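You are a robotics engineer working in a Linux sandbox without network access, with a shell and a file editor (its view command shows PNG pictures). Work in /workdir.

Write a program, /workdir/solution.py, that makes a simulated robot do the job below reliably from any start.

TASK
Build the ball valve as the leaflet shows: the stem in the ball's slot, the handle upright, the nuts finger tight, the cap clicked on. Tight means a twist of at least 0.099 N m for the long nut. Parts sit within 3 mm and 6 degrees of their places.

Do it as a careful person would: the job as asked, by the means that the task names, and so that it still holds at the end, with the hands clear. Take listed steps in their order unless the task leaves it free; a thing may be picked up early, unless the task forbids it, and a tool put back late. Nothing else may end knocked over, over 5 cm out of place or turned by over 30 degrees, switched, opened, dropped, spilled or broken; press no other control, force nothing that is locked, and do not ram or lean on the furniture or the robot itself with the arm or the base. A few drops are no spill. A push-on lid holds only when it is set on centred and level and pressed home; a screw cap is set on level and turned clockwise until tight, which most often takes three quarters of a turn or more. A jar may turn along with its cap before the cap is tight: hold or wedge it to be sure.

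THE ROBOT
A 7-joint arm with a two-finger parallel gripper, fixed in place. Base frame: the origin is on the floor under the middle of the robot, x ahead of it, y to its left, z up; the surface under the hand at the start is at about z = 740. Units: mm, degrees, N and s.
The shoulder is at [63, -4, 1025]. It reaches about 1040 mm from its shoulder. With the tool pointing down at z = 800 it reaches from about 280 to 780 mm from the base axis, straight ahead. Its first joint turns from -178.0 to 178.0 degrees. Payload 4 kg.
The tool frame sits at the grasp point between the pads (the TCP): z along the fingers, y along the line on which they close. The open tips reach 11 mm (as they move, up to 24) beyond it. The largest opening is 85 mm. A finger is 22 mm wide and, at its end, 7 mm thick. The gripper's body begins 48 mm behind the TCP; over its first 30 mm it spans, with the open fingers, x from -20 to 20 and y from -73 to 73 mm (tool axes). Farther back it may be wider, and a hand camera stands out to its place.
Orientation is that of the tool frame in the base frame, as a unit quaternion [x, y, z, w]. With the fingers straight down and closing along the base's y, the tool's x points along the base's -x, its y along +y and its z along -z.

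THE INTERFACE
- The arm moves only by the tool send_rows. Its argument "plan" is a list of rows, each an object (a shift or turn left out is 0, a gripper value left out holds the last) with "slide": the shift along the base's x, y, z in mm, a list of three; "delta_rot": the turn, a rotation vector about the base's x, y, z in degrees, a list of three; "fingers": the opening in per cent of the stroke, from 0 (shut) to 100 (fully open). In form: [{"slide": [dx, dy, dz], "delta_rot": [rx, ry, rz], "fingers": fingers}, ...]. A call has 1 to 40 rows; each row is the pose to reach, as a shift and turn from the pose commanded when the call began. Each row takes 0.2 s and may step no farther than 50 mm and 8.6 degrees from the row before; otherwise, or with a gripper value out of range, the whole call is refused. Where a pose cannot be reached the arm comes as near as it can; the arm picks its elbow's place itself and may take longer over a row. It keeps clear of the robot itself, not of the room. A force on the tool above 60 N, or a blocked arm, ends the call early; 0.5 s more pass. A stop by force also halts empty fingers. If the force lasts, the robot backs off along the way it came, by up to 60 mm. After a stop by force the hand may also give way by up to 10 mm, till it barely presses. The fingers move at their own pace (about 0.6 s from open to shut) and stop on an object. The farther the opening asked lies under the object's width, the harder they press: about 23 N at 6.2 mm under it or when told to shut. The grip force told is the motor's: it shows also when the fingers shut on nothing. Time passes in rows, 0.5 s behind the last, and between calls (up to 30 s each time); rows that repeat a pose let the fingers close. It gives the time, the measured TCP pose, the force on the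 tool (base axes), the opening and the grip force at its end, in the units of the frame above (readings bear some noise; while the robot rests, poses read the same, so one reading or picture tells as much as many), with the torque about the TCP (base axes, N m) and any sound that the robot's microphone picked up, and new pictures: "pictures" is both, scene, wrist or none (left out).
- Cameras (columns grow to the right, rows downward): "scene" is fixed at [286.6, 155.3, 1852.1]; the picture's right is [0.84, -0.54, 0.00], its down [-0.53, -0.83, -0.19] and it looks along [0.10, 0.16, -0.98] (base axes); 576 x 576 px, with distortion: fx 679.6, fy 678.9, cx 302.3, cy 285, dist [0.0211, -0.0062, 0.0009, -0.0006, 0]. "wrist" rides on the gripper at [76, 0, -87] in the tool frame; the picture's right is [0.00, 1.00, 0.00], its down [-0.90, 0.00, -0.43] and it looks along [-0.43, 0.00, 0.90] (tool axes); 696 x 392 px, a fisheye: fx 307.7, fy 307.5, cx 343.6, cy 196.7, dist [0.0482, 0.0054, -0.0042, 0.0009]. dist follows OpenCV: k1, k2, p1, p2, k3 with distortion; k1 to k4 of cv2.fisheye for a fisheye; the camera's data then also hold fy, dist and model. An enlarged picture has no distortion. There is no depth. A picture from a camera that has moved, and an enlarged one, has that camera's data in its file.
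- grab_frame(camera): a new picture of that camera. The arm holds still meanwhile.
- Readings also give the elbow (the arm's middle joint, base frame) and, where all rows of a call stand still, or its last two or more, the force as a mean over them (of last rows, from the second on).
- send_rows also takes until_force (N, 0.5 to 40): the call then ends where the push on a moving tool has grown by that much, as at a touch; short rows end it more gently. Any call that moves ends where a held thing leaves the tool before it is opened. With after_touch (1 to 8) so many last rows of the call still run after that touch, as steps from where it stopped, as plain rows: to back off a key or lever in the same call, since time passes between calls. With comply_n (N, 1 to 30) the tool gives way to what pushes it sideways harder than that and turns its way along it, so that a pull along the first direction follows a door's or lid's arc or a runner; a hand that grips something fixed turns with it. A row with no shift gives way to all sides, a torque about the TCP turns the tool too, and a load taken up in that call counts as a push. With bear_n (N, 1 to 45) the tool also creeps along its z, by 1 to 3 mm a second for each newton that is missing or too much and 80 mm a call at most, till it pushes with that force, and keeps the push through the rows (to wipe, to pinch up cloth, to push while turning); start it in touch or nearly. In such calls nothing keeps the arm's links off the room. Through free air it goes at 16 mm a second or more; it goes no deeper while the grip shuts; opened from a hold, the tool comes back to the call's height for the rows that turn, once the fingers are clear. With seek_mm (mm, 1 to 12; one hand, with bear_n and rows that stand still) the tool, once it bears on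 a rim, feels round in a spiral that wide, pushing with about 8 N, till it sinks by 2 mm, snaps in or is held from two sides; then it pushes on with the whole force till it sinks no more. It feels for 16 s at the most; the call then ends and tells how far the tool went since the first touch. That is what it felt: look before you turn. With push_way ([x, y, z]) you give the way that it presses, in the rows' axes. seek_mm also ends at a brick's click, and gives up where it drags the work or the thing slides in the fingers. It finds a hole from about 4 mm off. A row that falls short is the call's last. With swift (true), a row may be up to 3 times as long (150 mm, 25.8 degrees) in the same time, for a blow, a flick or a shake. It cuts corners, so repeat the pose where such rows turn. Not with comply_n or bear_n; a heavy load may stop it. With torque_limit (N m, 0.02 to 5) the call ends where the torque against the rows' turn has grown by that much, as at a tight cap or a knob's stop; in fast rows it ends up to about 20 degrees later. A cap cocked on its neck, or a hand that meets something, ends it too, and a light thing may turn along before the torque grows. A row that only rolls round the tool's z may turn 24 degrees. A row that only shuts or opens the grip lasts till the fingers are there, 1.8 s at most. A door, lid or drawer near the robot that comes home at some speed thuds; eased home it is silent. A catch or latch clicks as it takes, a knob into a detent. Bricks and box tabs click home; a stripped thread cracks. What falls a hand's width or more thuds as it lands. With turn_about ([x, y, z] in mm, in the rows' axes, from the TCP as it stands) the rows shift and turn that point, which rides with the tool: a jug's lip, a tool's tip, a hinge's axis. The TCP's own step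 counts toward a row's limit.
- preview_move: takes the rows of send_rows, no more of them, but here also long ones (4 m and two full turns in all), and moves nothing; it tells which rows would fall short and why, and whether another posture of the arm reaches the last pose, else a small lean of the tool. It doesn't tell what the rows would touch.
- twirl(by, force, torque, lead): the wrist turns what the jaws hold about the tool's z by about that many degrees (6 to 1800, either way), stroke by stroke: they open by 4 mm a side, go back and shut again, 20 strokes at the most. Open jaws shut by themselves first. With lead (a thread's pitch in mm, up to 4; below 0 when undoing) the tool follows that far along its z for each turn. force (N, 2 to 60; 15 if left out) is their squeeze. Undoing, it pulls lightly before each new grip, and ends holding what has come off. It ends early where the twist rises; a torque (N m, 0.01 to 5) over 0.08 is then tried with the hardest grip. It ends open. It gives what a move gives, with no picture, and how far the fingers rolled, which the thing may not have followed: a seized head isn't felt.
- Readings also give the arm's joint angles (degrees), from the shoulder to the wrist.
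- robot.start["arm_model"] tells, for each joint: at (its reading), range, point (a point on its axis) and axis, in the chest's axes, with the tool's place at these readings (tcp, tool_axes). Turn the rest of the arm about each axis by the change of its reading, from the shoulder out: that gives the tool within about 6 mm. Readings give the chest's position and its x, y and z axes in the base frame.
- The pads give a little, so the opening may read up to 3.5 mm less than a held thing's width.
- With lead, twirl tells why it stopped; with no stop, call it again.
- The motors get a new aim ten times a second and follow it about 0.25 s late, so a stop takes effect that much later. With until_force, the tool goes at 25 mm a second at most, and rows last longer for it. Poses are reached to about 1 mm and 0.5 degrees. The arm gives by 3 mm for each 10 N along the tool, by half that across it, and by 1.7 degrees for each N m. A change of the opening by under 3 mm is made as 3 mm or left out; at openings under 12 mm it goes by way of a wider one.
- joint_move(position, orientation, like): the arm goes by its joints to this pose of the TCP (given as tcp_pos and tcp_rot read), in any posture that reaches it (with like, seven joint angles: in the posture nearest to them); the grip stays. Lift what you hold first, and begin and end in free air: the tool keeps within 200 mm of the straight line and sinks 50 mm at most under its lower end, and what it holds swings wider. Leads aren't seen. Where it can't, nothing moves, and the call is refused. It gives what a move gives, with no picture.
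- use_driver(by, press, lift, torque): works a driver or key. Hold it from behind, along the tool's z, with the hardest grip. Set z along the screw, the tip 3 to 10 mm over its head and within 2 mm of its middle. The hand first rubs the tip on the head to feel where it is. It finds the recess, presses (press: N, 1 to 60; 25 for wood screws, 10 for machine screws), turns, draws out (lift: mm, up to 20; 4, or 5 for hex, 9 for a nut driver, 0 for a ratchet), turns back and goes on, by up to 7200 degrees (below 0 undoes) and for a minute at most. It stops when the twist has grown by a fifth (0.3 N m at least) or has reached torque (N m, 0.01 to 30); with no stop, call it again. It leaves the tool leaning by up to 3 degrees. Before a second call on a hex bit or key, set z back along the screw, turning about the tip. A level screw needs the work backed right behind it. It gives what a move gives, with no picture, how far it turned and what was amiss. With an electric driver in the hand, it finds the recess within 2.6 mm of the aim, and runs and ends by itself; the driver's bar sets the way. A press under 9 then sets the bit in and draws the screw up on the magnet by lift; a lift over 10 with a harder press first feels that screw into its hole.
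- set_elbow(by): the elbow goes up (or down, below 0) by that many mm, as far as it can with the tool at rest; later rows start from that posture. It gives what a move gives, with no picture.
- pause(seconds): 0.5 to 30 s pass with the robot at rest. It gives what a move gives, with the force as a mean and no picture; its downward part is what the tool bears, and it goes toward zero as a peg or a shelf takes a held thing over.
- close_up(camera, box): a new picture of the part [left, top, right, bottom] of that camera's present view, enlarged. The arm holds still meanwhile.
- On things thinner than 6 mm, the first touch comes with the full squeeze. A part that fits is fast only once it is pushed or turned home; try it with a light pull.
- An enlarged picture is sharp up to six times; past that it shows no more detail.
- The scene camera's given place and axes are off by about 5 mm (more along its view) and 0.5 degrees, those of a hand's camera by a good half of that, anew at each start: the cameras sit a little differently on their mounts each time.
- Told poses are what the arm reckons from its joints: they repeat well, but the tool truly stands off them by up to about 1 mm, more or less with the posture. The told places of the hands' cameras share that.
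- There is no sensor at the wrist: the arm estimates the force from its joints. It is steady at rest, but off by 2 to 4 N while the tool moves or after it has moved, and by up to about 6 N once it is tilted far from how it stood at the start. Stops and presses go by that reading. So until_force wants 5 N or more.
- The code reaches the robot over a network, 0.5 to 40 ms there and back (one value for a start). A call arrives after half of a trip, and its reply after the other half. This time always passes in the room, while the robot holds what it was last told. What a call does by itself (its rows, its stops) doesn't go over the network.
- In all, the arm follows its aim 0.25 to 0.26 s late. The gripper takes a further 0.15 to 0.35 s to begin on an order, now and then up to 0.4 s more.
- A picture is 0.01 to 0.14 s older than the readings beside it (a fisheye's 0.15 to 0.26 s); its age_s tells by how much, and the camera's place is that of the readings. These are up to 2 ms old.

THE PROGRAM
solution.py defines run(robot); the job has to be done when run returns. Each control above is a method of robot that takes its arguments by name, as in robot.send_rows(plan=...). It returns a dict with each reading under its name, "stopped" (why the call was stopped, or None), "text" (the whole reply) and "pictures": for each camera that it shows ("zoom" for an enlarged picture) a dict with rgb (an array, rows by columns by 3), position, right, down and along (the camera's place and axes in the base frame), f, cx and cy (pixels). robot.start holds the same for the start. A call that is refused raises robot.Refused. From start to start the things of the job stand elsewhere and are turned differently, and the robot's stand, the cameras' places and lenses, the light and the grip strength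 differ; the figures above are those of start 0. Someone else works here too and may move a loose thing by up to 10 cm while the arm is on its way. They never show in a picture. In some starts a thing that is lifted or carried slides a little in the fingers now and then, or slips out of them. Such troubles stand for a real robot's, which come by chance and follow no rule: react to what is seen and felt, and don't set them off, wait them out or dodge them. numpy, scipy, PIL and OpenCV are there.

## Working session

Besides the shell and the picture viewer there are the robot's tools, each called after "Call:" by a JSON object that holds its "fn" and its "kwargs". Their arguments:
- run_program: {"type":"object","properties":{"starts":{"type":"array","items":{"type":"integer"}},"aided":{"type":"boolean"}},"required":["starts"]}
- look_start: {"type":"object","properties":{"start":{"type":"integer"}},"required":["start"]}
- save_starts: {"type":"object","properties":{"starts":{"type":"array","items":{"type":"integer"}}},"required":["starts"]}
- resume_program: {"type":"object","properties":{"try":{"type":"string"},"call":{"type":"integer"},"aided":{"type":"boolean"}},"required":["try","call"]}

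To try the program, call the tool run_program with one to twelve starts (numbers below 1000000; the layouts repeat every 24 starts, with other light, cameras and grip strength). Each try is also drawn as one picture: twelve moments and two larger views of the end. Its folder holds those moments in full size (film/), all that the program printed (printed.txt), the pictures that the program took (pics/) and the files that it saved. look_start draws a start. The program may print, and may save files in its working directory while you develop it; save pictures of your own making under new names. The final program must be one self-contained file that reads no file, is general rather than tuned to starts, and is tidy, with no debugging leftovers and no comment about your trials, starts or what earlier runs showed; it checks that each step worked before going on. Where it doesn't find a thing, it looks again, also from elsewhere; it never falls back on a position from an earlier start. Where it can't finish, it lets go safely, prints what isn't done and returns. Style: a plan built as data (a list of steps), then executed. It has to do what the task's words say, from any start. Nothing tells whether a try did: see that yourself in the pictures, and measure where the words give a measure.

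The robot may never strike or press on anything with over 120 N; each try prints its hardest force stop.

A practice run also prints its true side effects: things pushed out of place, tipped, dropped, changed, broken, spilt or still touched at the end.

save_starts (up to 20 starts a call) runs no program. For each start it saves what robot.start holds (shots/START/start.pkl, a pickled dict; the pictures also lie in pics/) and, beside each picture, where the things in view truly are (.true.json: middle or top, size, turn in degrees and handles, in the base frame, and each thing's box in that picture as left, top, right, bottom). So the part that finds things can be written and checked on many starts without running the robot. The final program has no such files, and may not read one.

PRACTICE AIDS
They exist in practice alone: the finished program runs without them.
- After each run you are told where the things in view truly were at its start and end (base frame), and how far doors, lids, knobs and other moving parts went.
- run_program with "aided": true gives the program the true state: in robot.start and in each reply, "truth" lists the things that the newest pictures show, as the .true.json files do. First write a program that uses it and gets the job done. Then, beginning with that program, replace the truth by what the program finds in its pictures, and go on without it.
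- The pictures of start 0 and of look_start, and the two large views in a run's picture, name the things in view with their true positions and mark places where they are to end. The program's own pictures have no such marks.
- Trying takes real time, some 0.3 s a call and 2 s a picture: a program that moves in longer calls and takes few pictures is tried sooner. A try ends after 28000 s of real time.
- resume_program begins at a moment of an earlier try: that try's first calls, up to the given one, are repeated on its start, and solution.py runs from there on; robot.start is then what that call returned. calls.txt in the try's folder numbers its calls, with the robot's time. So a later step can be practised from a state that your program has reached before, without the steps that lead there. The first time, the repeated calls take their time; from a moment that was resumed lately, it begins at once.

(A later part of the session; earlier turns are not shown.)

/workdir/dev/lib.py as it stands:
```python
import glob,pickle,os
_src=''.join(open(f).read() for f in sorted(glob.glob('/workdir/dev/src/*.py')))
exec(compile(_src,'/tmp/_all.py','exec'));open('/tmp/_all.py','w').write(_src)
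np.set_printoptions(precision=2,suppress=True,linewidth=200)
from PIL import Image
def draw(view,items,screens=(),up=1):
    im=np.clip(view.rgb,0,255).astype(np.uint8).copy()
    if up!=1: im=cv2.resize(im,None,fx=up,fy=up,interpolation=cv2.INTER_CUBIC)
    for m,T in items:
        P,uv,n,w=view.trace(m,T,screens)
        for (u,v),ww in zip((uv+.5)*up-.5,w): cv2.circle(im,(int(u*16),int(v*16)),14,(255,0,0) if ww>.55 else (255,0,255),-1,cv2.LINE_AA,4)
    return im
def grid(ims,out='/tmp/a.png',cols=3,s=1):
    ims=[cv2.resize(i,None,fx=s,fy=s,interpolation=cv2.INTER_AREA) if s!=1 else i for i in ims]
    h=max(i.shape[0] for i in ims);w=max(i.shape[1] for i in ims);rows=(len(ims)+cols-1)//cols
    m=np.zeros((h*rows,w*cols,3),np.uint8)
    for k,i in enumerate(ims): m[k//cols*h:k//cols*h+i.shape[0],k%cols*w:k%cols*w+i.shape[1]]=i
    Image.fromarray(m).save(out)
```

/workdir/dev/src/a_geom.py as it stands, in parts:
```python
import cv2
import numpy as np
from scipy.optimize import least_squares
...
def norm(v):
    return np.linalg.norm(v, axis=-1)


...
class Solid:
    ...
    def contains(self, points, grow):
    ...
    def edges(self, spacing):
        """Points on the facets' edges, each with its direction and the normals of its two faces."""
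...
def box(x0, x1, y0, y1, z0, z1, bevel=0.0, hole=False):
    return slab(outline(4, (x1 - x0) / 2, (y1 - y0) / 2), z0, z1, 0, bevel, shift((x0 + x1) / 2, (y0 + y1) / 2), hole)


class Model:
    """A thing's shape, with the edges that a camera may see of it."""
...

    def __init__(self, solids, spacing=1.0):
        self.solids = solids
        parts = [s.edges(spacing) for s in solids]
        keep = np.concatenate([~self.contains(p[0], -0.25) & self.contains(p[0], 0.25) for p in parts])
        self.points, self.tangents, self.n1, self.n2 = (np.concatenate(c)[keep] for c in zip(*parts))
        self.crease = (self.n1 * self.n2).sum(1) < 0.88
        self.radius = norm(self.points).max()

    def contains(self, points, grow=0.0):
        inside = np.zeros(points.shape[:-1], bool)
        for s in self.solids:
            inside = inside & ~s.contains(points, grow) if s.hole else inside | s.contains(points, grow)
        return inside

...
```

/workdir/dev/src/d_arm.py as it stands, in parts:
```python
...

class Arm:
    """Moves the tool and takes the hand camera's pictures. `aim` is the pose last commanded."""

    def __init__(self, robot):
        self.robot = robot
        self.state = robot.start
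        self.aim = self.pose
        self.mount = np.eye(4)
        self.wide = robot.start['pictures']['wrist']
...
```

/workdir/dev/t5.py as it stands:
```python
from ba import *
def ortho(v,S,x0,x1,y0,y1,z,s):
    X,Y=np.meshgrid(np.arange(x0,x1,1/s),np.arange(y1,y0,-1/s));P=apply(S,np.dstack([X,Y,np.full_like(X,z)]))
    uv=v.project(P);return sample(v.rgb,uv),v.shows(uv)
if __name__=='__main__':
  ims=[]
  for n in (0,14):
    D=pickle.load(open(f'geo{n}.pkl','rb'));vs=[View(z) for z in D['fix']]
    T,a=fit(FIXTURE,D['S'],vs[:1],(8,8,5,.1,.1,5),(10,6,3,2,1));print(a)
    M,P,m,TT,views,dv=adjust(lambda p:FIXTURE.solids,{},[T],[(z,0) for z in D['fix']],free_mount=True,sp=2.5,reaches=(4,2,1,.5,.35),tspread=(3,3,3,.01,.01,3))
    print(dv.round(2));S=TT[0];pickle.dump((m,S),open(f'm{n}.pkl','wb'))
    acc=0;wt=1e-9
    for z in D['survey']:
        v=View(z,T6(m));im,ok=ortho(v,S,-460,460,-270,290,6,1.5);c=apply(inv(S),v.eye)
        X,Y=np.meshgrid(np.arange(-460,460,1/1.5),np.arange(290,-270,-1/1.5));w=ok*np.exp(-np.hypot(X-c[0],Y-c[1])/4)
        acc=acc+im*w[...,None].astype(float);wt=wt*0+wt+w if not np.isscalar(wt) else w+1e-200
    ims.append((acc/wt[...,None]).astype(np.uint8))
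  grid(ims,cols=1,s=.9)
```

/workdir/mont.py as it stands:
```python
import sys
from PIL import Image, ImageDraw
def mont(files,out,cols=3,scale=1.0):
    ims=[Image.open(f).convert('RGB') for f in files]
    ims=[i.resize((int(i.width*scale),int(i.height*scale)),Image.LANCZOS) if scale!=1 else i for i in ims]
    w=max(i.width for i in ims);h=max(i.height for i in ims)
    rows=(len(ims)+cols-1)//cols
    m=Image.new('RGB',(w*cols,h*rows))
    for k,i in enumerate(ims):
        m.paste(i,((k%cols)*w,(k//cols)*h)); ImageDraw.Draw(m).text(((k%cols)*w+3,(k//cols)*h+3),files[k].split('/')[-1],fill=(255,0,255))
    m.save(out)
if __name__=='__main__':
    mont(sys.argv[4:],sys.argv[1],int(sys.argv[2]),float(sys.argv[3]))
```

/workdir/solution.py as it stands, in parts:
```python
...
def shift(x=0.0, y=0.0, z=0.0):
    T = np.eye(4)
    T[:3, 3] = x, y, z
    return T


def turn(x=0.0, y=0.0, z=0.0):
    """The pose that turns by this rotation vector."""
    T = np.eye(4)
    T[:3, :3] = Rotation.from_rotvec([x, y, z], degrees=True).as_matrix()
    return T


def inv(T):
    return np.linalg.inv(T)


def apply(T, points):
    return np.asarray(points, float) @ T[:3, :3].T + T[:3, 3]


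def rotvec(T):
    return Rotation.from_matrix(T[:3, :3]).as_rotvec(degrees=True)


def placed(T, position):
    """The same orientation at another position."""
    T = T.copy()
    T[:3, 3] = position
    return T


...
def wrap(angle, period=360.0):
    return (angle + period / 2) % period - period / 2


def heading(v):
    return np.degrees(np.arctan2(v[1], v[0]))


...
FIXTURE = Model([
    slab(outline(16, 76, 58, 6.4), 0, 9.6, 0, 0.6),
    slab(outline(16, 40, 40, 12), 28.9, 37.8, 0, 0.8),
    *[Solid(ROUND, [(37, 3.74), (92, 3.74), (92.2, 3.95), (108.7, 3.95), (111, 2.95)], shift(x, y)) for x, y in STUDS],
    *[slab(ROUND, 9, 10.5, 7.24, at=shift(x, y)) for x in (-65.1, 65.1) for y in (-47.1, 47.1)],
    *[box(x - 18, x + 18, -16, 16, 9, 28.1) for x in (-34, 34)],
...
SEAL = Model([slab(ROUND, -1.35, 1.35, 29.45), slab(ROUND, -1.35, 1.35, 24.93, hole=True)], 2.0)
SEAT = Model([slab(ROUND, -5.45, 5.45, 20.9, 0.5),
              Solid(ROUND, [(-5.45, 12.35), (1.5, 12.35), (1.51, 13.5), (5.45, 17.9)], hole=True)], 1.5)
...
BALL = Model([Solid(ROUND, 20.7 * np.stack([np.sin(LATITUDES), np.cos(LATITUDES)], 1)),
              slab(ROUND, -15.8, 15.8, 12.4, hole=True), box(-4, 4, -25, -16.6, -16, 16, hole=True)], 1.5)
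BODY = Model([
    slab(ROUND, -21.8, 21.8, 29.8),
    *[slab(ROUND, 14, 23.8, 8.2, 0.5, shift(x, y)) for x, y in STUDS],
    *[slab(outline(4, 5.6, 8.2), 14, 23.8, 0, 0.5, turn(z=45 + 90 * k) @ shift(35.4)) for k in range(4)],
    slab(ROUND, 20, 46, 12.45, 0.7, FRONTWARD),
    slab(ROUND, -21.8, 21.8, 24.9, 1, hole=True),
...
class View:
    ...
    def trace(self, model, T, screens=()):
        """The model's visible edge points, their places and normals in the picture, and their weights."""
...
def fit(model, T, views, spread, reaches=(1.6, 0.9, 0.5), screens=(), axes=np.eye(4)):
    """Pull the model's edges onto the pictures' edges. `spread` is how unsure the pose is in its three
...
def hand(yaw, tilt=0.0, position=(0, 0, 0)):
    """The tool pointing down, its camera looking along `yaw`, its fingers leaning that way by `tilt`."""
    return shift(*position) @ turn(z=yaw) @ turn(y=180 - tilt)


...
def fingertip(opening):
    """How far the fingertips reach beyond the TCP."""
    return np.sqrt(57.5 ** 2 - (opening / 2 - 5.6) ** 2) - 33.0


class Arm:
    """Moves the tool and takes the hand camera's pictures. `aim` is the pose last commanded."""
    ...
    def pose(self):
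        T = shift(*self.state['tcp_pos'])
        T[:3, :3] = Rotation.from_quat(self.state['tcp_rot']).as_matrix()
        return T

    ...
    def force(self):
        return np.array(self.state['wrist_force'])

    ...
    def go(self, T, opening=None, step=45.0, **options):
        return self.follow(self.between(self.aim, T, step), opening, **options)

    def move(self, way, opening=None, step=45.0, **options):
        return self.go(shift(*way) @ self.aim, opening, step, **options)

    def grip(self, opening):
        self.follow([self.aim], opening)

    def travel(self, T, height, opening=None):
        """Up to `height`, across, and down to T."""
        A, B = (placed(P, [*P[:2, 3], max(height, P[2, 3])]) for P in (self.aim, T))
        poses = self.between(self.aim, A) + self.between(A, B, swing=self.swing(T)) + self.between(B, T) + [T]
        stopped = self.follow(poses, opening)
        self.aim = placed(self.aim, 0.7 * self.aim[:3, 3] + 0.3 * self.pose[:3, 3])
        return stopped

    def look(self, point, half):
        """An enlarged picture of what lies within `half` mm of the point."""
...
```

View /tmp/a.png

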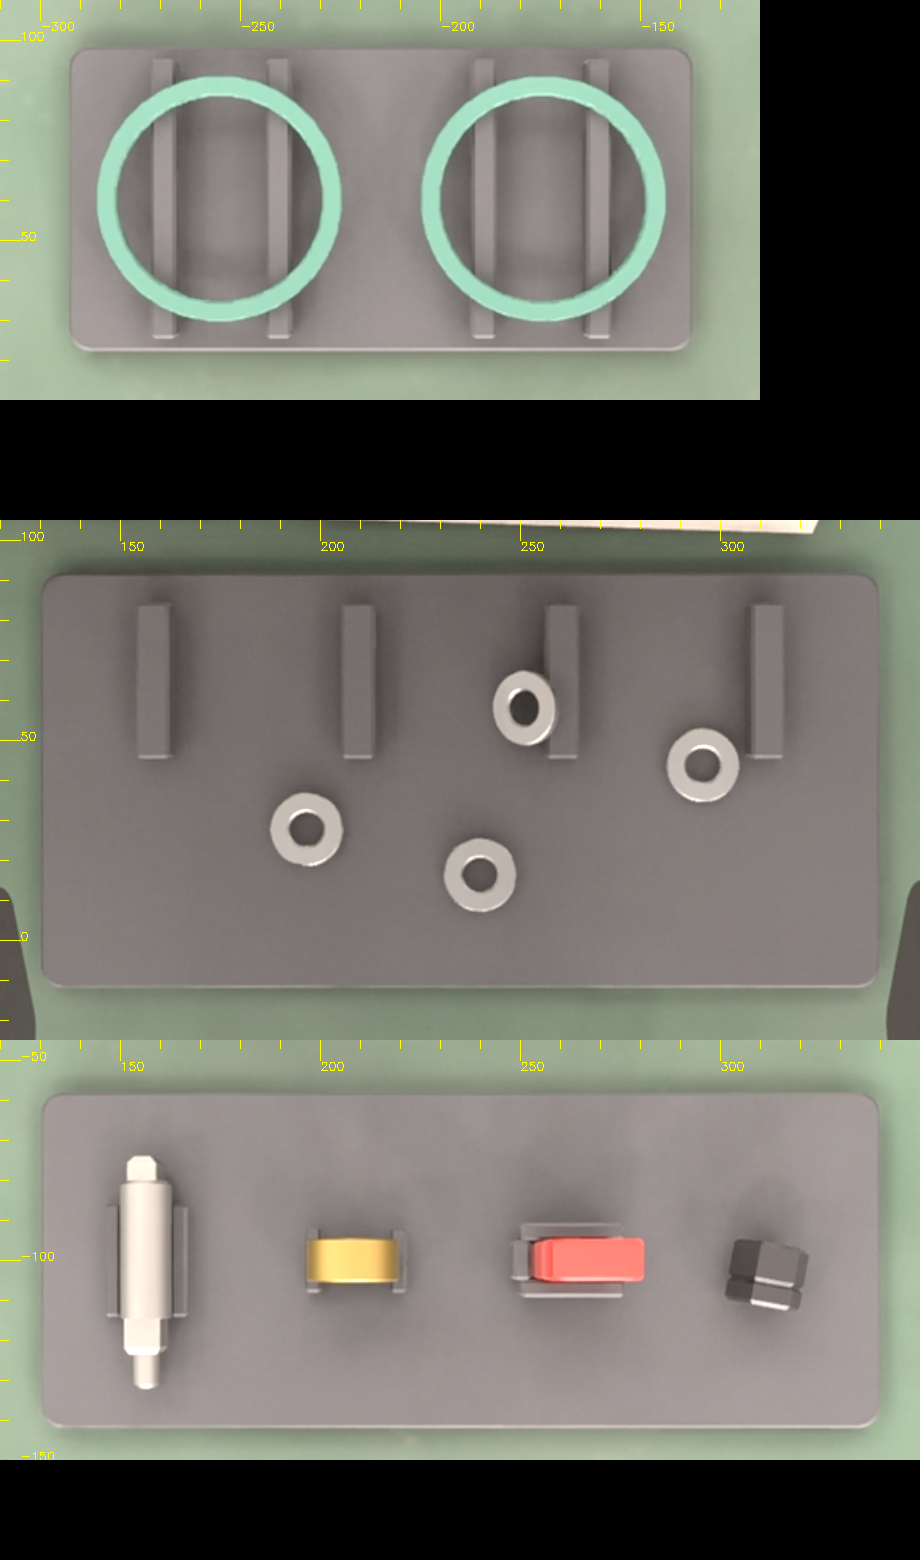

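```bash
cd /workdir/dev
cat > x.py <<'E'


import pickle,os
np.set_printoptions(precision=2,suppress=True,linewidth=200)
def T6(x): return shift(*x[:3])@turn(*x[3:])
class X:
    def __init__(s,robot,n):
        s.robot=robot;fresh='arm_model' in robot.start and robot.start['t']<0.1
        st=pickle.load(open(f'/workdir/shots/{n}/start.pkl','rb'));now=robot.start;robot.start=st
        s.a=a=Arm(robot);robot.start=now;a.state=now;a.aim=a.pose
        m,s.F=pickle.load(open(f'/workdir/dev/m{n}.pkl','rb'));a.mount=T6(m);s.yaw=heading(s.F[:3,1]);s.k=0;s.iF=inv(s.F)
    def H(s,x,y,z,yaw=0,tilt=0): return s.F@hand(90+yaw,tilt,(x,y,z))
    def rel(s,T): T=s.iF@T;return np.r_[T[:3,3],rotvec(T)]
    def say(s,t='',st=None): a=s.a;print(t,'| tcp',apply(s.iF,a.pose[:3,3]),'lag',(a.pose[:3,3]-a.aim[:3,3])@s.F[:3,:3],'F',a.force@s.F[:3,:3],'op',a.opening,a.state['grip_force'],(st or '')[:60],a.state.get('sound',''))
    def snap(s,name,model,T,spread,half=45,reaches=(3,1.6,.9,.5),screens=(),axes=None):
        v=s.a.look(T[:3,3],half);T,ag=fit(model,T,[v],spread,reaches,screens,s.F if axes is None else axes)
        im=np.clip(v.rgb,0,255).astype(np.uint8).copy()
        for (u,w) in v.trace(model,T,screens)[1][::2]: cv2.circle(im,(int(u),int(w)),1,(255,0,0),-1)
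        cv2.putText(im,name,(5,25),0,.9,(255,255,0),2);cv2.imwrite(f's{s.k:02d}.png',im[...,::-1]);s.k+=1
        print(name,s.rel(T),round(ag,2));return T
    def truth(s,name):
        for t in s.a.robot.grab_frame(camera='wrist')['truth']:
            if name in t['name']: print('  true',t['name'],apply(s.iF,t['centre']),t['size'],wrap(t['yaw']-s.yaw+90),t['tilt'])
E
cat > e6.py <<'E'
def run(robot):
    x=X(robot,14);a=x.a;F=x.F
    P=F@shift(-175,60,15.35)
    a.travel(x.H(-175,60,80,180),930,72)
    P=x.snap('seal',SEAL,P,(4,4,.3,.1,.1,.01));c=x.rel(P)
    a.go(x.H(c[0],c[1],11+fingertip(58),180));x.say('down')
    for w in (62,58,55,52,48):
        a.grip(w);x.say(f'grip {w}');x.snap(f'grip {w}',SEAL,P,(2,2,1,1,1,.01))
    a.grip(66);x.snap(f'open',SEAL,P,(2,2,1,1,1,.01))
    a.grip(56);x.say('grip');G=inv(a.pose)@P
    a.move([0,0,60]);x.say('lifted');P=x.snap('lifted',SEAL,a.pose@G,(2,2,2,3,3,.01));G=inv(a.pose)@P;print(G[:3,3])
    a.travel(x.H(0,0,150,180),900);P=x.snap('carried',SEAL,a.pose@G,(2,2,2,3,3,.01));G=inv(a.pose)@P;print(G[:3,3])
    T=x.H(0,0,0,180);T=placed(T,apply(F,[0,0,48])-T[:3,:3]@G[:3,3]);a.go(T);x.say('over')
    P=x.snap('over',SEAL,a.pose@G,(2,2,2,3,3,.01));F2=x.snap('fix',FIXTURE,F,(2,2,2,.1,.1,.5),70)
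    st=a.move([0,0,-12],step=1,until_force=5);x.say('touch',st);x.snap('touch',SEAL,a.pose@G,(2,2,2,3,3,.01))
    a.grip(68);a.move([0,0,30]);x.snap('left',SEAL,F@shift(0,0,39.2),(2,2,2,3,3,.01),screens=[(FIXTURE,F)]);x.truth('seal')
E
cat src/*.py x.py e6.py > ../solution.py
```

```text
(no output)
```

Call:
{"fn": "run_program", "kwargs": {"starts": [14], "aided": true}}

```text
start 14: the program ran to its end; ended at 27 s after 29 calls; force stops 0; side effects: none; picture: runs/010_start14/film.png
truly, at the start (base frame, mm): body seal middle [353.0, 673.0, 755.0], turned -45.0 degrees; body seal middle [298.0, 728.0, 755.0], turned -45.0 degrees; ball seat middle [355.0, 409.0, 746.0], turned -126.0 degrees; ball seat middle [255.0, 617.0, 745.0], turned -78.0 degrees; slotted ball middle [108.0, 694.0, 756.0], turned 144.0 degrees; centre body middle [250.0, 452.0, 763.0], turned 20.0 degrees; upper valve end middle [159.0, 574.0, 755.0], turned 63.0 degrees; stud washer middle [594.0, 386.0, 747.0], turned -45.0 degrees; stud washer middle [616.0, 348.0, 747.0], turned -30.0 degrees; stud washer middle [654.0, 369.0, 752.0], turned -48.0 degrees; stud washer middle [675.0, 328.0, 747.0], turned -35.0 degrees; valve stem middle [474.0, 321.0, 752.0], turned -45.0 degrees; gland ring middle [512.0, 287.0, 757.0], turned -45.0 degrees; wing handle middle [549.0, 250.0, 781.0], turned -45.0 degrees; long nut middle [613.0, 152.0, 746.0], turned -48.0 degrees; long nut middle [327.0, 312.0, 746.0], turned 145.0 degrees
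truly, at the end (base frame, mm): body seal middle [352.0, 672.0, 755.0], turned -45.0 degrees; body seal middle [298.0, 728.0, 755.0], turned -45.0 degrees; ball seat middle [355.0, 409.0, 746.0], turned -126.0 degrees; ball seat middle [255.0, 617.0, 745.0], turned -78.0 degrees; slotted ball middle [108.0, 694.0, 756.0], turned 144.0 degrees; centre body middle [250.0, 452.0, 763.0], turned 20.0 degrees; upper valve end middle [159.0, 574.0, 755.0], turned 63.0 degrees; stud washer middle [594.0, 386.0, 747.0], turned -45.0 degrees; stud washer middle [616.0, 348.0, 747.0], turned -30.0 degrees; stud washer middle [654.0, 369.0, 752.0], turned -48.0 degrees; stud washer middle [675.0, 328.0, 747.0], turned -35.0 degrees; valve stem middle [474.0, 321.0, 752.0], turned -45.0 degrees; gland ring middle [512.0, 287.0, 757.0], turned -45.0 degrees; wing handle middle [549.0, 250.0, 781.0], turned -45.0 degrees; long nut middle [613.0, 152.0, 746.0], turned -48.0 degrees; long nut middle [327.0, 312.0, 746.0], turned 145.0 degrees
seal [-176.38   59.87   15.21    0.     -0.      0.  ] 0.88
down | tcp [-175.78   59.55   30.07] lag [ 0.6  -0.32 -0.46] F [ 1.41 -0.56 -1.4 ] op 72.5 0.2  
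grip 62 | tcp [-175.78   59.55   29.87] lag [ 0.6  -0.32 -0.66] F [ 1.27 -0.56 -1.3 ] op 62.4 0.1  
grip 62 [-176.35   59.45   14.78   -0.23   -0.09    0.  ] 0.83
grip 58 | tcp [-175.78   59.55   29.87] lag [ 0.6  -0.32 -0.66] F [ 1.27 -0.56 -1.3 ] op 58.3 0.1  
grip 58 [-176.3    59.44   14.7    -0.22   -0.11    0.  ] 0.82
grip 55 | tcp [-175.78   59.55   29.87] lag [ 0.6  -0.32 -0.66] F [ 1.2  -0.49 -1.3 ] op 55.6 1.0  
grip 55 [-176.34   58.4    13.14   -1.03   -0.      0.  ] 0.66
grip 52 | tcp [-175.78   59.55   29.97] lag [ 0.6  -0.32 -0.56] F [ 0.92 -0.35 -0.8 ] op 51.6 1.4  
grip 52 [-175.14   58.5    14.29    0.86   -0.14   -0.  ] 0.33
grip 48 | tcp [-175.85   59.62   30.27] lag [ 0.53 -0.25 -0.26] F [ 1.27  0.   -0.8 ] op 47.2 1.5  
grip 48 [-176.07   58.58   14.22    0.94   -0.05   -0.  ] 0.27
open [-176.46   58.94   13.95   -0.73   -0.05    0.  ] 0.83
grip | tcp [-175.85   59.62   30.17] lag [ 0.53 -0.25 -0.36] F [ 1.2  -0.07 -1.6 ] op 56.4 1.3  
lifted | tcp [-175.45   57.31   69.27] lag [0. 0. 0.] F [ 0.14  0.85 -1.  ] op 55.9 0.1  
lifted [-175.84   58.01   57.43   -1.44    0.27    0.  ] 0.05
[ 0.62 -0.42 11.84]
carried [-175.82   56.66   88.85   -1.08    0.45    0.11] 0.08
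[ 1.09 -0.75 10.23]
over | tcp [-94.45  21.6   87.12] lag [0. 0. 0.] F [-3.61  0.91 -2.8 ] op 55.2 0.1  
over [-97.6   24.71  77.24   1.2    8.49   3.43] 0.09
fix [-3.03 -0.14 -0.57  0.02 -0.   -0.8 ] 0.32
touch | tcp [-95.23  22.52  88.62] lag [0. 0. 0.] F [-2.48  0.77 -1.2 ] op 55.2 0.1 stopped in row 6: the force on the tool changed by as much a 
touch [-97.99  26.45  79.89   1.84   9.23   2.21] 0.08
left [ 0.23 -0.99 40.49 -1.11  1.9  -0.  ] 0.15
  true body seal [-177.27   58.47   15.57] [58.0, 58.0, 3.0] 0.1415363645281218 0
  true body seal [-255.06   59.69   15.64] [58.0, 58.0, 3.0] 0.1415363645281218 0
```

```bash
cd /workdir; cat > m.sh <<'E'
#!/bin/bash
# montage of the newest run's s*.png: m.sh [cols] [scale] [glob]
d=$(ls -d /workdir/runs/* | tail -1); python3 /workdir/mont.py /tmp/a.png ${1:-4} ${2:-0.5} $d/${3:-s??.png}
E
chmod +x m.sh; ./m.sh
```

```text
(no output)
```

View /tmp/a.png

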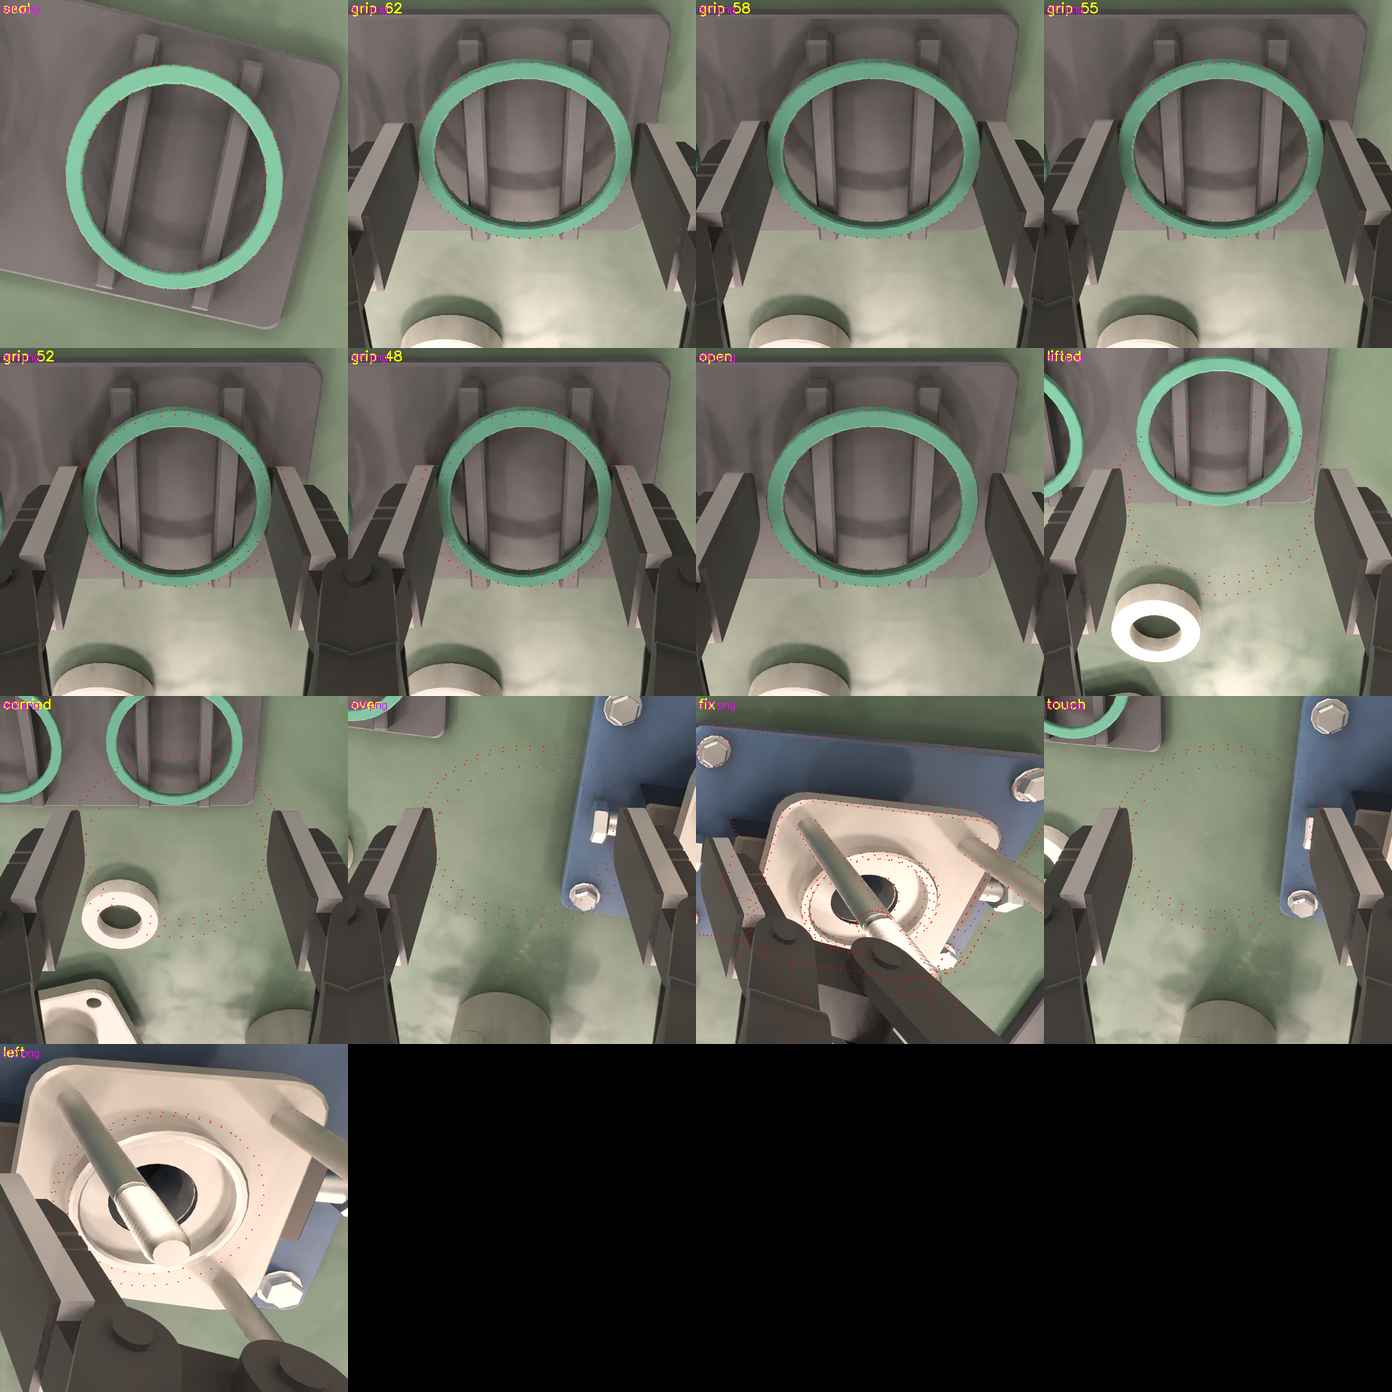

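```bash
cd /workdir/dev; cat >> x.py <<'E'
_follow=Arm.follow
def _f(self,poses,opening=None,**o):
    r=_follow(self,poses,opening,**o)
    if r and not o: print('   STOP',self.state['text'].split('chest axes')[1].split('\n',1)[1][:300])
    return r
Arm.follow=_f
E
python3 - <<'E'
import pickle,numpy as np
from ba import *
for n in (4,13):
    m=pickle.load(open(f'm{n}.pkl','rb'))
    if len(m)==6:
        S={4:shift(329.3,469.9,740)@turn(z=-44.9),13:shift(515.3,49.2,740)@turn(z=-90.1)}[n]
        pickle.dump(m,open(f'mo{n}.pkl','wb'));pickle.dump((m,S),open(f'm{n}.pkl','wb'))
E
cat > e6.py <<'E'
def run(robot):
    x=X(robot,13);a=x.a;F=x.F
    P=F@shift(-175,60,15.35)
    a.travel(x.H(-175,60,80,180),930,72)
    P=x.snap('seal',SEAL,P,(8,8,.3,.1,.1,.01),reaches=(10,6,3,1.5,.7));c=x.rel(P)
    a.go(x.H(c[0],c[1],11+fingertip(58),180));x.say('down')
    a.grip(54);x.say('grip');G=inv(a.pose)@P
    a.move([0,0,60]);x.say('lifted');P=x.snap('lifted',SEAL,a.pose@G,(2,2,2,3,3,.01));print((inv(a.pose)@P)[:3,3],G[:3,3])
    a.travel(x.H(0,0,150,180),900);P=x.snap('carried',SEAL,a.pose@G,(2,2,2,3,3,.01));print((inv(a.pose)@P)[:3,3])
    T=x.H(0,0,0,180);T=placed(T,apply(F,[0,0,48])-T[:3,:3]@G[:3,3]);a.go(T);x.say('over')
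    P=x.snap('over',SEAL,a.pose@G,(2,2,2,3,3,.01));F2=x.snap('fix',FIXTURE,F,(2,2,2,.1,.1,.5),70)
    for i in range(3):
        st=a.move([0,0,-2],step=1,until_force=5);x.say('touch',st);x.snap('touch',SEAL,a.pose@G,(2,2,2,3,3,.01))
    a.grip(61);x.snap('open',SEAL,F@shift(0,0,39.2),(2,2,2,3,3,.01),screens=[(FIXTURE,F)])
    a.grip(68);a.move([0,0,30]);x.snap('left',SEAL,F@shift(0,0,39.2),(2,2,2,3,3,.01),screens=[(FIXTURE,F)]);x.truth('seal')
    P=F@shift(-255,60,15.35)
    a.travel(x.H(-255,60,80,180),900,25)
    P=x.snap('seal',SEAL,P,(8,8,.3,.1,.1,.01),reaches=(10,6,3,1.5,.7));c=x.rel(P)
    a.go(x.H(c[0]+25.9,c[1],80,180),14)
    a.go(x.H(c[0]+25.9,c[1],13.5+fingertip(7),180));x.say('down');a.grip(0);x.say('grip');G=inv(a.pose)@P;x.snap('wall',SEAL,a.pose@G,(2,2,2,3,3,.01))
    a.move([0,0,60]);x.say('lifted');P=x.snap('lifted',SEAL,a.pose@G,(2,2,2,3,3,.01));print((inv(a.pose)@P)[:3,3],G[:3,3])
    a.travel(x.H(0,0,150,180),900);P=x.snap('carried',SEAL,a.pose@G,(2,2,2,3,3,.01));print((inv(a.pose)@P)[:3,3])
E
cat src/*.py x.py e6.py > ../solution.py
```

```text
(no output)
```

Call:
{"fn": "run_program", "kwargs": {"starts": [13], "aided": true}}

```text
start 13: the program ran to its end; ended at 30 s after 34 calls; force stops 0; side effects: bv seal is still touched; picture: runs/011_start13/film.png
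truly, at the start (base frame, mm): body seal middle [580.0, 222.0, 755.0], turned -94.0 degrees; body seal middle [575.0, 304.0, 755.0], turned -90.0 degrees; ball seat middle [349.0, -65.0, 746.0], turned -109.0 degrees; ball seat middle [443.0, 277.0, 745.0], turned -85.0 degrees; slotted ball middle [390.0, 83.0, 756.0], turned 170.0 degrees; centre body middle [351.0, 209.0, 763.0], turned 152.0 degrees; upper valve end middle [490.0, 373.0, 755.0], turned -1.0 degrees; stud washer middle [560.0, -125.0, 747.0], turned -96.0 degrees; stud washer middle [580.0, -160.0, 755.0], turned -90.0 degrees; stud washer middle [540.0, -179.0, 747.0], turned -81.0 degrees; stud washer middle [553.0, -243.0, 747.0], turned -107.0 degrees; valve stem middle [400.0, -123.0, 752.0], turned -93.0 degrees; gland ring middle [415.0, -159.0, 757.0], turned -90.0 degrees; wing handle middle [415.0, -211.0, 781.0], turned -90.0 degrees; long nut middle [484.0, 207.0, 746.0], turned -58.0 degrees; long nut middle [419.0, -394.0, 746.0], turned -30.0 degrees
truly, at the end (base frame, mm): body seal middle [583.0, 228.0, 755.0], turned -90.0 degrees; body seal middle [515.0, 75.0, 867.0], turned -93.0 degrees; ball seat middle [349.0, -65.0, 746.0], turned -109.0 degrees; ball seat middle [443.0, 277.0, 745.0], turned -85.0 degrees; slotted ball middle [390.0, 83.0, 756.0], turned 170.0 degrees; centre body middle [351.0, 209.0, 763.0], turned 152.0 degrees; upper valve end middle [490.0, 373.0, 755.0], turned -1.0 degrees; stud washer middle [560.0, -125.0, 747.0], turned -96.0 degrees; stud washer middle [580.0, -160.0, 755.0], turned -90.0 degrees; stud washer middle [540.0, -179.0, 747.0], turned -81.0 degrees; stud washer middle [553.0, -243.0, 747.0], turned -107.0 degrees; valve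 stem middle [400.0, -123.0, 752.0], turned -93.0 degrees; gland ring middle [415.0, -159.0, 757.0], turned -90.0 degrees; wing handle middle [415.0, -211.0, 781.0], turned -90.0 degrees; long nut middle [484.0, 207.0, 746.0], turned -58.0 degrees; long nut middle [419.0, -394.0, 746.0], turned -30.0 degrees
seal [-172.57   64.73   15.44   -0.02   -0.     -0.  ] 0.87
down | tcp [-172.91   64.6    30.5 ] lag [-0.35 -0.13 -0.02] F [ 3.3   0.31 -1.9 ] op 72.3 0.2  
grip | tcp [-172.91   64.7    30.6 ] lag [-0.35 -0.03  0.08] F [ 2.8  0.7 -1.8] op 54.9 0.8  
lifted | tcp [-173.01   64.2    90.3 ] lag [-0.45 -0.53 -0.22] F [ 0.3 -0.5 -1. ] op 54.3 0.0  
lifted [-171.99   66.57   73.69   -0.7    -4.49   -0.11] 0.43
[ 2.37  1.06 16.61] [ 0.06  0.35 15.16]
carried [  2.06  -0.39 133.33  -1.37  -0.23  -0.12] 0.13
[ 0.24  1.89 16.67]
over | tcp [-0.7 -0.2 62.6] lag [-0.35 -0.14 -0.56] F [ 0.6  0.1 -0.4] op 54.3 0.3  
over [-1.71 -1.6  47.15  6.08  2.16  0.  ] 0.25
fix [ 0.91  0.56 -0.09 -0.05 -0.03 -0.01] 0.62
touch | tcp [-0.4  0.3 60.7] lag [-0.05  0.36 -0.46] F [ 1.1 -0.1 -0.3] op 54.3 0.1  
touch [ 0.04  0.24 41.35  1.85 -0.65 -0.  ] 0.33
touch | tcp [-0.2  0.5 59. ] lag [ 0.15  0.56 -0.16] F [ 0.8  0.  -0.2] op 54.3 0.1  
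touch [ 0.24 -0.35 40.11  1.55 -0.72 -0.  ] 0.33
touch | tcp [-0.3  0.7 58. ] lag [0.05 0.76 0.84] F [ 1.  -0.1  2.3] op 54.3 0.2  
touch [ 0.24 -0.32 40.57  1.3  -0.81  0.  ] 0.32
open [ 0.31 -0.62 40.36  0.32  0.36  0.  ] 0.3
left [ 0.03 -4.67 30.98  1.38  1.34 -0.  ] 0.0
  true body seal [-178.92   67.39   15.  ] [58.0, 58.0, 3.0] 0.09999999999999432 0
  true body seal [-254.9    59.26   15.  ] [58.0, 58.0, 3.0] 0.09999999999999432 0
seal [-253.05   60.98   15.02    0.01   -0.     -0.  ] 0.78
down | tcp [-227.31   61.6    38.3 ] lag [-0.16  0.62  0.34] F [ 0.7 -0.7  1.2] op 14.0 0.0  
grip | tcp [-227.21   61.5    38.3 ] lag [-0.06  0.52  0.34] F [ 0.5 -0.8 -2.5] op 6.5 36.9  
wall [-253.34   61.61   15.07   -0.39    0.29   -0.  ] 0.71
lifted | tcp [-226.61   61.2    98.  ] lag [0.54 0.22 0.04] F [ 0.2  0.9 -1.5] op 6.5 37.4  
lifted [-252.91   61.61   74.87   -0.39    0.12   -0.  ] 0.69
[  0.45 -26.3   23.13] [ -0.48 -25.84  23.28]
carried [-25.48   0.02 126.88  -0.45   0.22  -0.  ] 0.68
[  0.56 -26.38  23.02]
```

```bash
cd /workdir; ./m.sh 5 0.42
```

```text
(no output)
```

View /tmp/a.png

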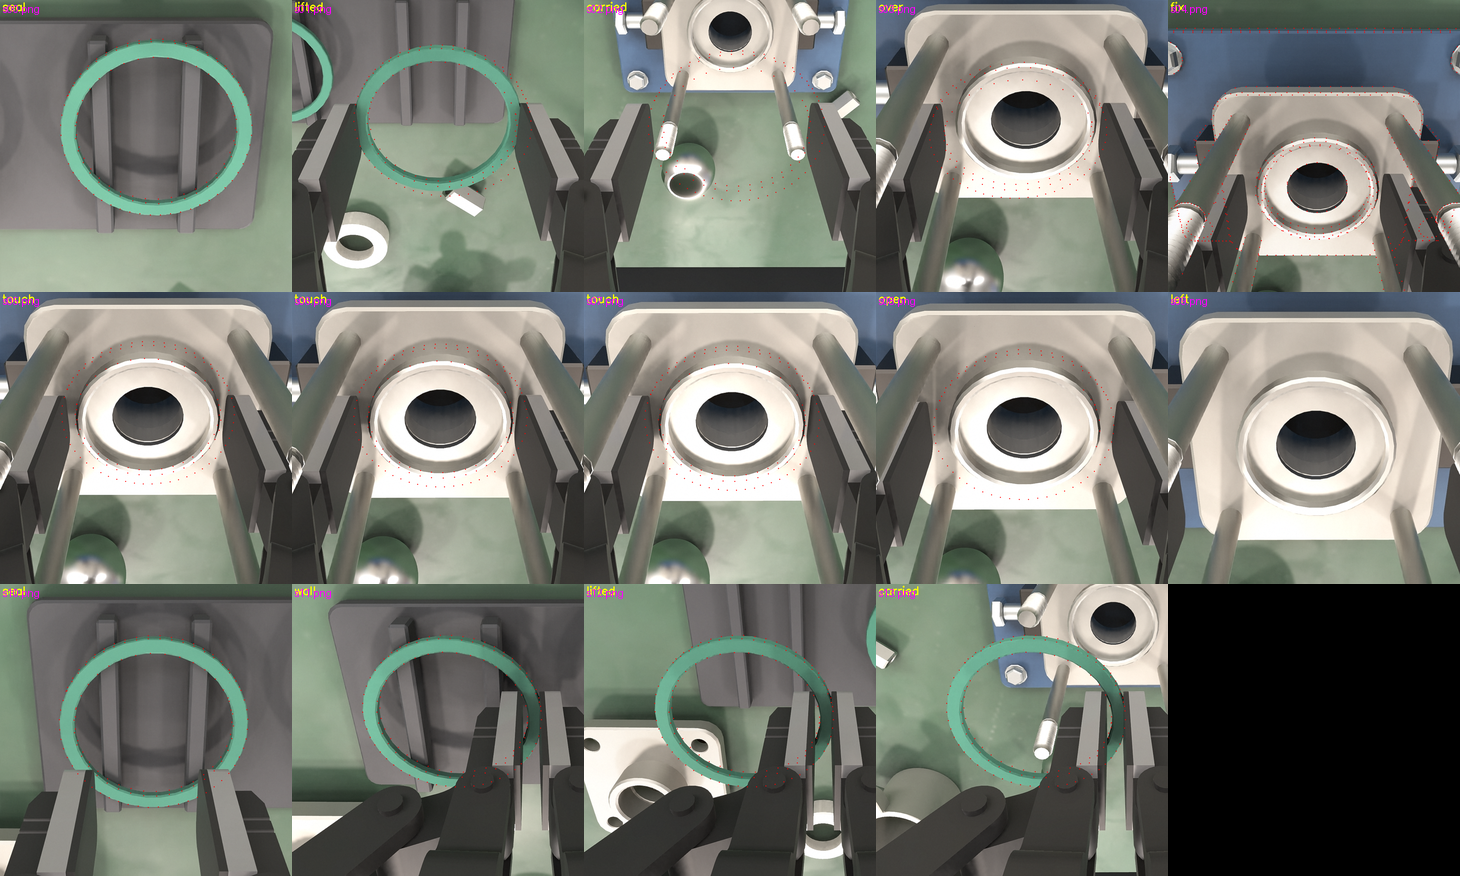

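```bash
cd /workdir/dev; python3 - <<'E'
s=open('src/a_geom.py').read()
s=s.replace("import cv2\n","from functools import cached_property, lru_cache\n\nimport cv2\n",1)
old=s[s.index("    def __init__(self, solids, spacing=1.0):"):s.index("    def contains(self, points, grow=0.0):")]
new='''    def __init__(self, solids, spacing=1.0):
        self.solids = solids
        parts = [s.edges(spacing) for s in solids]
        keep = np.concatenate([~self.contains(p[0], -0.25) & self.contains(p[0], 0.25) for p in parts])
        self.points, self.tangents, self.n1, self.n2 = (np.concatenate(c)[keep] for c in zip(*parts))
        self.crease = (self.n1 * self.n2).sum(1) < 0.88
        self.radius = norm(self.points).max()

'''
s=s.replace(old,new)
open('src/a_geom.py','w').write(s)
s=open('src/d_arm.py').read()
s=s.replace('''class Arm:''','''@lru_cache(None)
def gripper(opening):
    """The hand's shape in the tool frame."""
    t, h = fingertip(opening), opening / 2
    finger = [(11, h, h + 7.5, t - 38, t), (8, h, h + 12, t - 38, t - 14), (14, h + 1, h + 30, t - 56, t - 35)]
    return Model([*[box(-x, x, *sorted((side * a, side * b)), z0, z1) for x, a, b, z0, z1 in finger for side in (-1, 1)],
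                  box(-20, 20, -h - 14, h + 14, -98, t - 39), box(-14, 14, -0.45 * h - 56, 0.45 * h + 56, -102, t - 62),
                  box(-62, 42, -42, 42, -160, -97), box(-62, -36, -16, 16, -120, -76)], 4.0)


class Arm:''')
open('src/d_arm.py','w').write(s)
E
cat >> x.py <<'E'
def at(T,G,goal):
    "tool pose with T's orientation that has the held part's middle at goal"
    return placed(T,goal-T[:3,:3]@G[:3,3])
def _hand(s): return (gripper(round(s.a.opening)),s.a.pose)
X.hand=_hand
def _both(s,name,model,G,spread,built=(),half=60):
    a=s.a;v=a.look(apply(a.pose,G[:3,3]+[0,0,8]),half)
    P,ag=fit(model,a.pose@G,[v],spread,(3,1.6,.9,.5),[s.hand()],a.pose)
    F2,ag2=fit(FIXTURE,s.F,[v],(1.5,1.5,.7,.1,.1,.3),(2,1,.5),[s.hand(),(model,P),*[(m,s.F@T) for m,T in built]],s.F)
    im=np.clip(v.rgb,0,255).astype(np.uint8).copy()
    for m,T,sc in ((model,P,[s.hand()]),(FIXTURE,F2,[s.hand(),(model,P),*[(m,s.F@T) for m,T in built]])):
        for (u,w) in v.trace(m,T,sc)[1][::2]: cv2.circle(im,(int(u),int(w)),1,(255,0,0),-1)
    cv2.putText(im,name,(5,25),0,.9,(255,255,0),2);cv2.imwrite(f's{s.k:02d}.png',im[...,::-1]);s.k+=1
    G2=inv(a.pose)@P;print(name,'held moved',(G2-G)[:3,3],rotvec(G2@inv(G)),round(ag,2),'fixture',s.rel(F2),round(ag2,2));return G2,F2
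X.both=_both
def _seed(s,name,k=0):
    st=pickle.load(open(f'/workdir/dev/truth.pkl','rb'))
X.calls=0
E
python3 - <<'E'
import json,glob,pickle
T={}
for n in range(24):
    L=[]
    for c in ('scene','wrist'):
        for t in json.load(open(f'/workdir/shots/{n}/pics/000_{c}.true.json'))['things']:
            if not any(u['centre']==t['centre'] for u in L): L.append(t)
    T[n]=L
pickle.dump(T,open('/workdir/dev/truth.pkl','wb'))
E
cat > e7.py <<'E'
def run(robot):
    x=X(robot,13);a=x.a;F=x.F
    P=F@shift(-175,60,15.35)
    a.travel(x.H(-175+26,60,80,180),930,16)
    P=x.snap('seal',SEAL,P,(8,8,.3,.1,.1,.01),reaches=(10,6,3,1.5,.7),screens=[x.hand()]);c=x.rel(P)
    a.go(x.H(c[0]+25.9,c[1],13.8+fingertip(7),180));x.say('down');a.grip(0);x.say('grip');G=inv(a.pose)@P
    H=x.H(0,0,0,180);a.travel(at(H,G,apply(F,[0,0,52])),900)
    G,F2=x.both('seal',SEAL,G,(2,2,2,3,3,.01))
    a.go(at(H,G,apply(F2,[0,0,47])));st=a.move([0,0,-5],step=1,until_force=5);x.say('touch',st);print((inv(F2)@a.pose@G)[:3,3])
    a.grip(12);x.say('open');x.snap('open',SEAL,F@shift(0,0,39.2),(2,2,2,3,3,.01),screens=[(FIXTURE,F),x.hand()])
    a.move([0,0,30]);x.snap('left',SEAL,F@shift(0,0,39.2),(2,2,2,3,3,.01),screens=[(FIXTURE,F),x.hand()])
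    # seat
    P=shift(349,-65,745.45);c=x.rel(P)
    a.travel(x.H(c[0],c[1],70,180),900,55);P=x.snap('seat',SEAT,P,(4,4,.3,.1,.1,.01),30);c=x.rel(P)
    a.go(x.H(c[0],c[1],5.5+fingertip(42),180));a.grip(0);x.say('grip');G=inv(a.pose)@P
    a.travel(at(H,G,apply(F,[0,0,60])),900);G,F2=x.both('seat',SEAT,G,(2,2,2,3,3,.01))
    a.go(at(H,G,apply(F2,[0,0,51])));st=a.move([0,0,-10],step=1,until_force=6);x.say('touch',st);print((inv(F2)@a.pose@G)[:3,3])
    a.grip(52);a.move([0,0,30]);x.snap('left',SEAT,F@shift(0,0,45.3),(2,2,2,3,3,.01),screens=[(FIXTURE,F),x.hand()])
    # ball
    P=shift(390,83,755.8)@turn(z=170);c=x.rel(P);y=wrap(170-x.yaw+90)
    a.travel(x.H(c[0],c[1],75,y),900,55);P=x.snap('ball',BALL,P,(4,4,.3,.1,.1,5),30);c=x.rel(P)
    a.go(x.H(c[0],c[1],10+fingertip(42),y));a.grip(0);x.say('grip');G=inv(a.pose)@P;x.snap('ball',BALL,P,(4,4,.3,.1,.1,5),30)
    H=x.H(0,0,0,0);a.travel(at(H,G,apply(F,[0,0,78])),900);print(a.state['joint angles']);G,F2=x.both('ball',BALL,G,(2,2,2,3,3,3),[(SEAT,shift(z=45.3))])
    a.go(at(H,G,apply(F2,[0,0,68])));st=a.move([0,0,-10],step=1,until_force=6);x.say('touch',st);print((inv(F2)@a.pose@G)[:3,3])
    a.grip(52);a.move([0,0,30]);x.snap('left',BALL,F@shift(0,0,62.5),(2,2,2,3,3,3),30,screens=[(FIXTURE,F),x.hand()])
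    # body
    P=shift(351,209,761.8)@turn(z=152)@shift(0,4.5);c=x.rel(P);y=c[5]
    a.travel(x.H(c[0],c[1],95,y),900,76);P=x.snap('body',BODY,P,(4,4,.3,.1,.1,5),55);c=x.rel(P);y=c[5]
    a.go(x.H(c[0],c[1],20+fingertip(60),y));a.grip(0);x.say('grip');G=inv(a.pose)@P
    a.travel(at(H,G,apply(F,[0,0,140])),920);print(a.state['joint angles']);G,F2=x.both('body',BODY,G,(2,2,2,3,3,3),[(SEAT,shift(z=45.3)),(BALL,shift(z=62.5))],80)
    a.go(F2@shift(z=101)@inv(G));x.say('over');G,F2=x.both('body',BODY,G,(2,2,2,3,3,3),[(SEAT,shift(z=45.3)),(BALL,shift(z=62.5))],65)
    a.go(F2@shift(z=101)@inv(G));st=a.move([0,0,-44],step=2,until_force=12);x.say('touch',st);print((inv(F2)@a.pose@G)[:3,3])
    a.grip(70);a.move([0,0,50]);x.snap('left',BODY,F@shift(0,0,62.5),(2,2,2,3,3,3),55,screens=[(FIXTURE,F),x.hand()]);x.truth('b')
E
cat src/*.py x.py e7.py > ../solution.py
```

```text
(no output)
```

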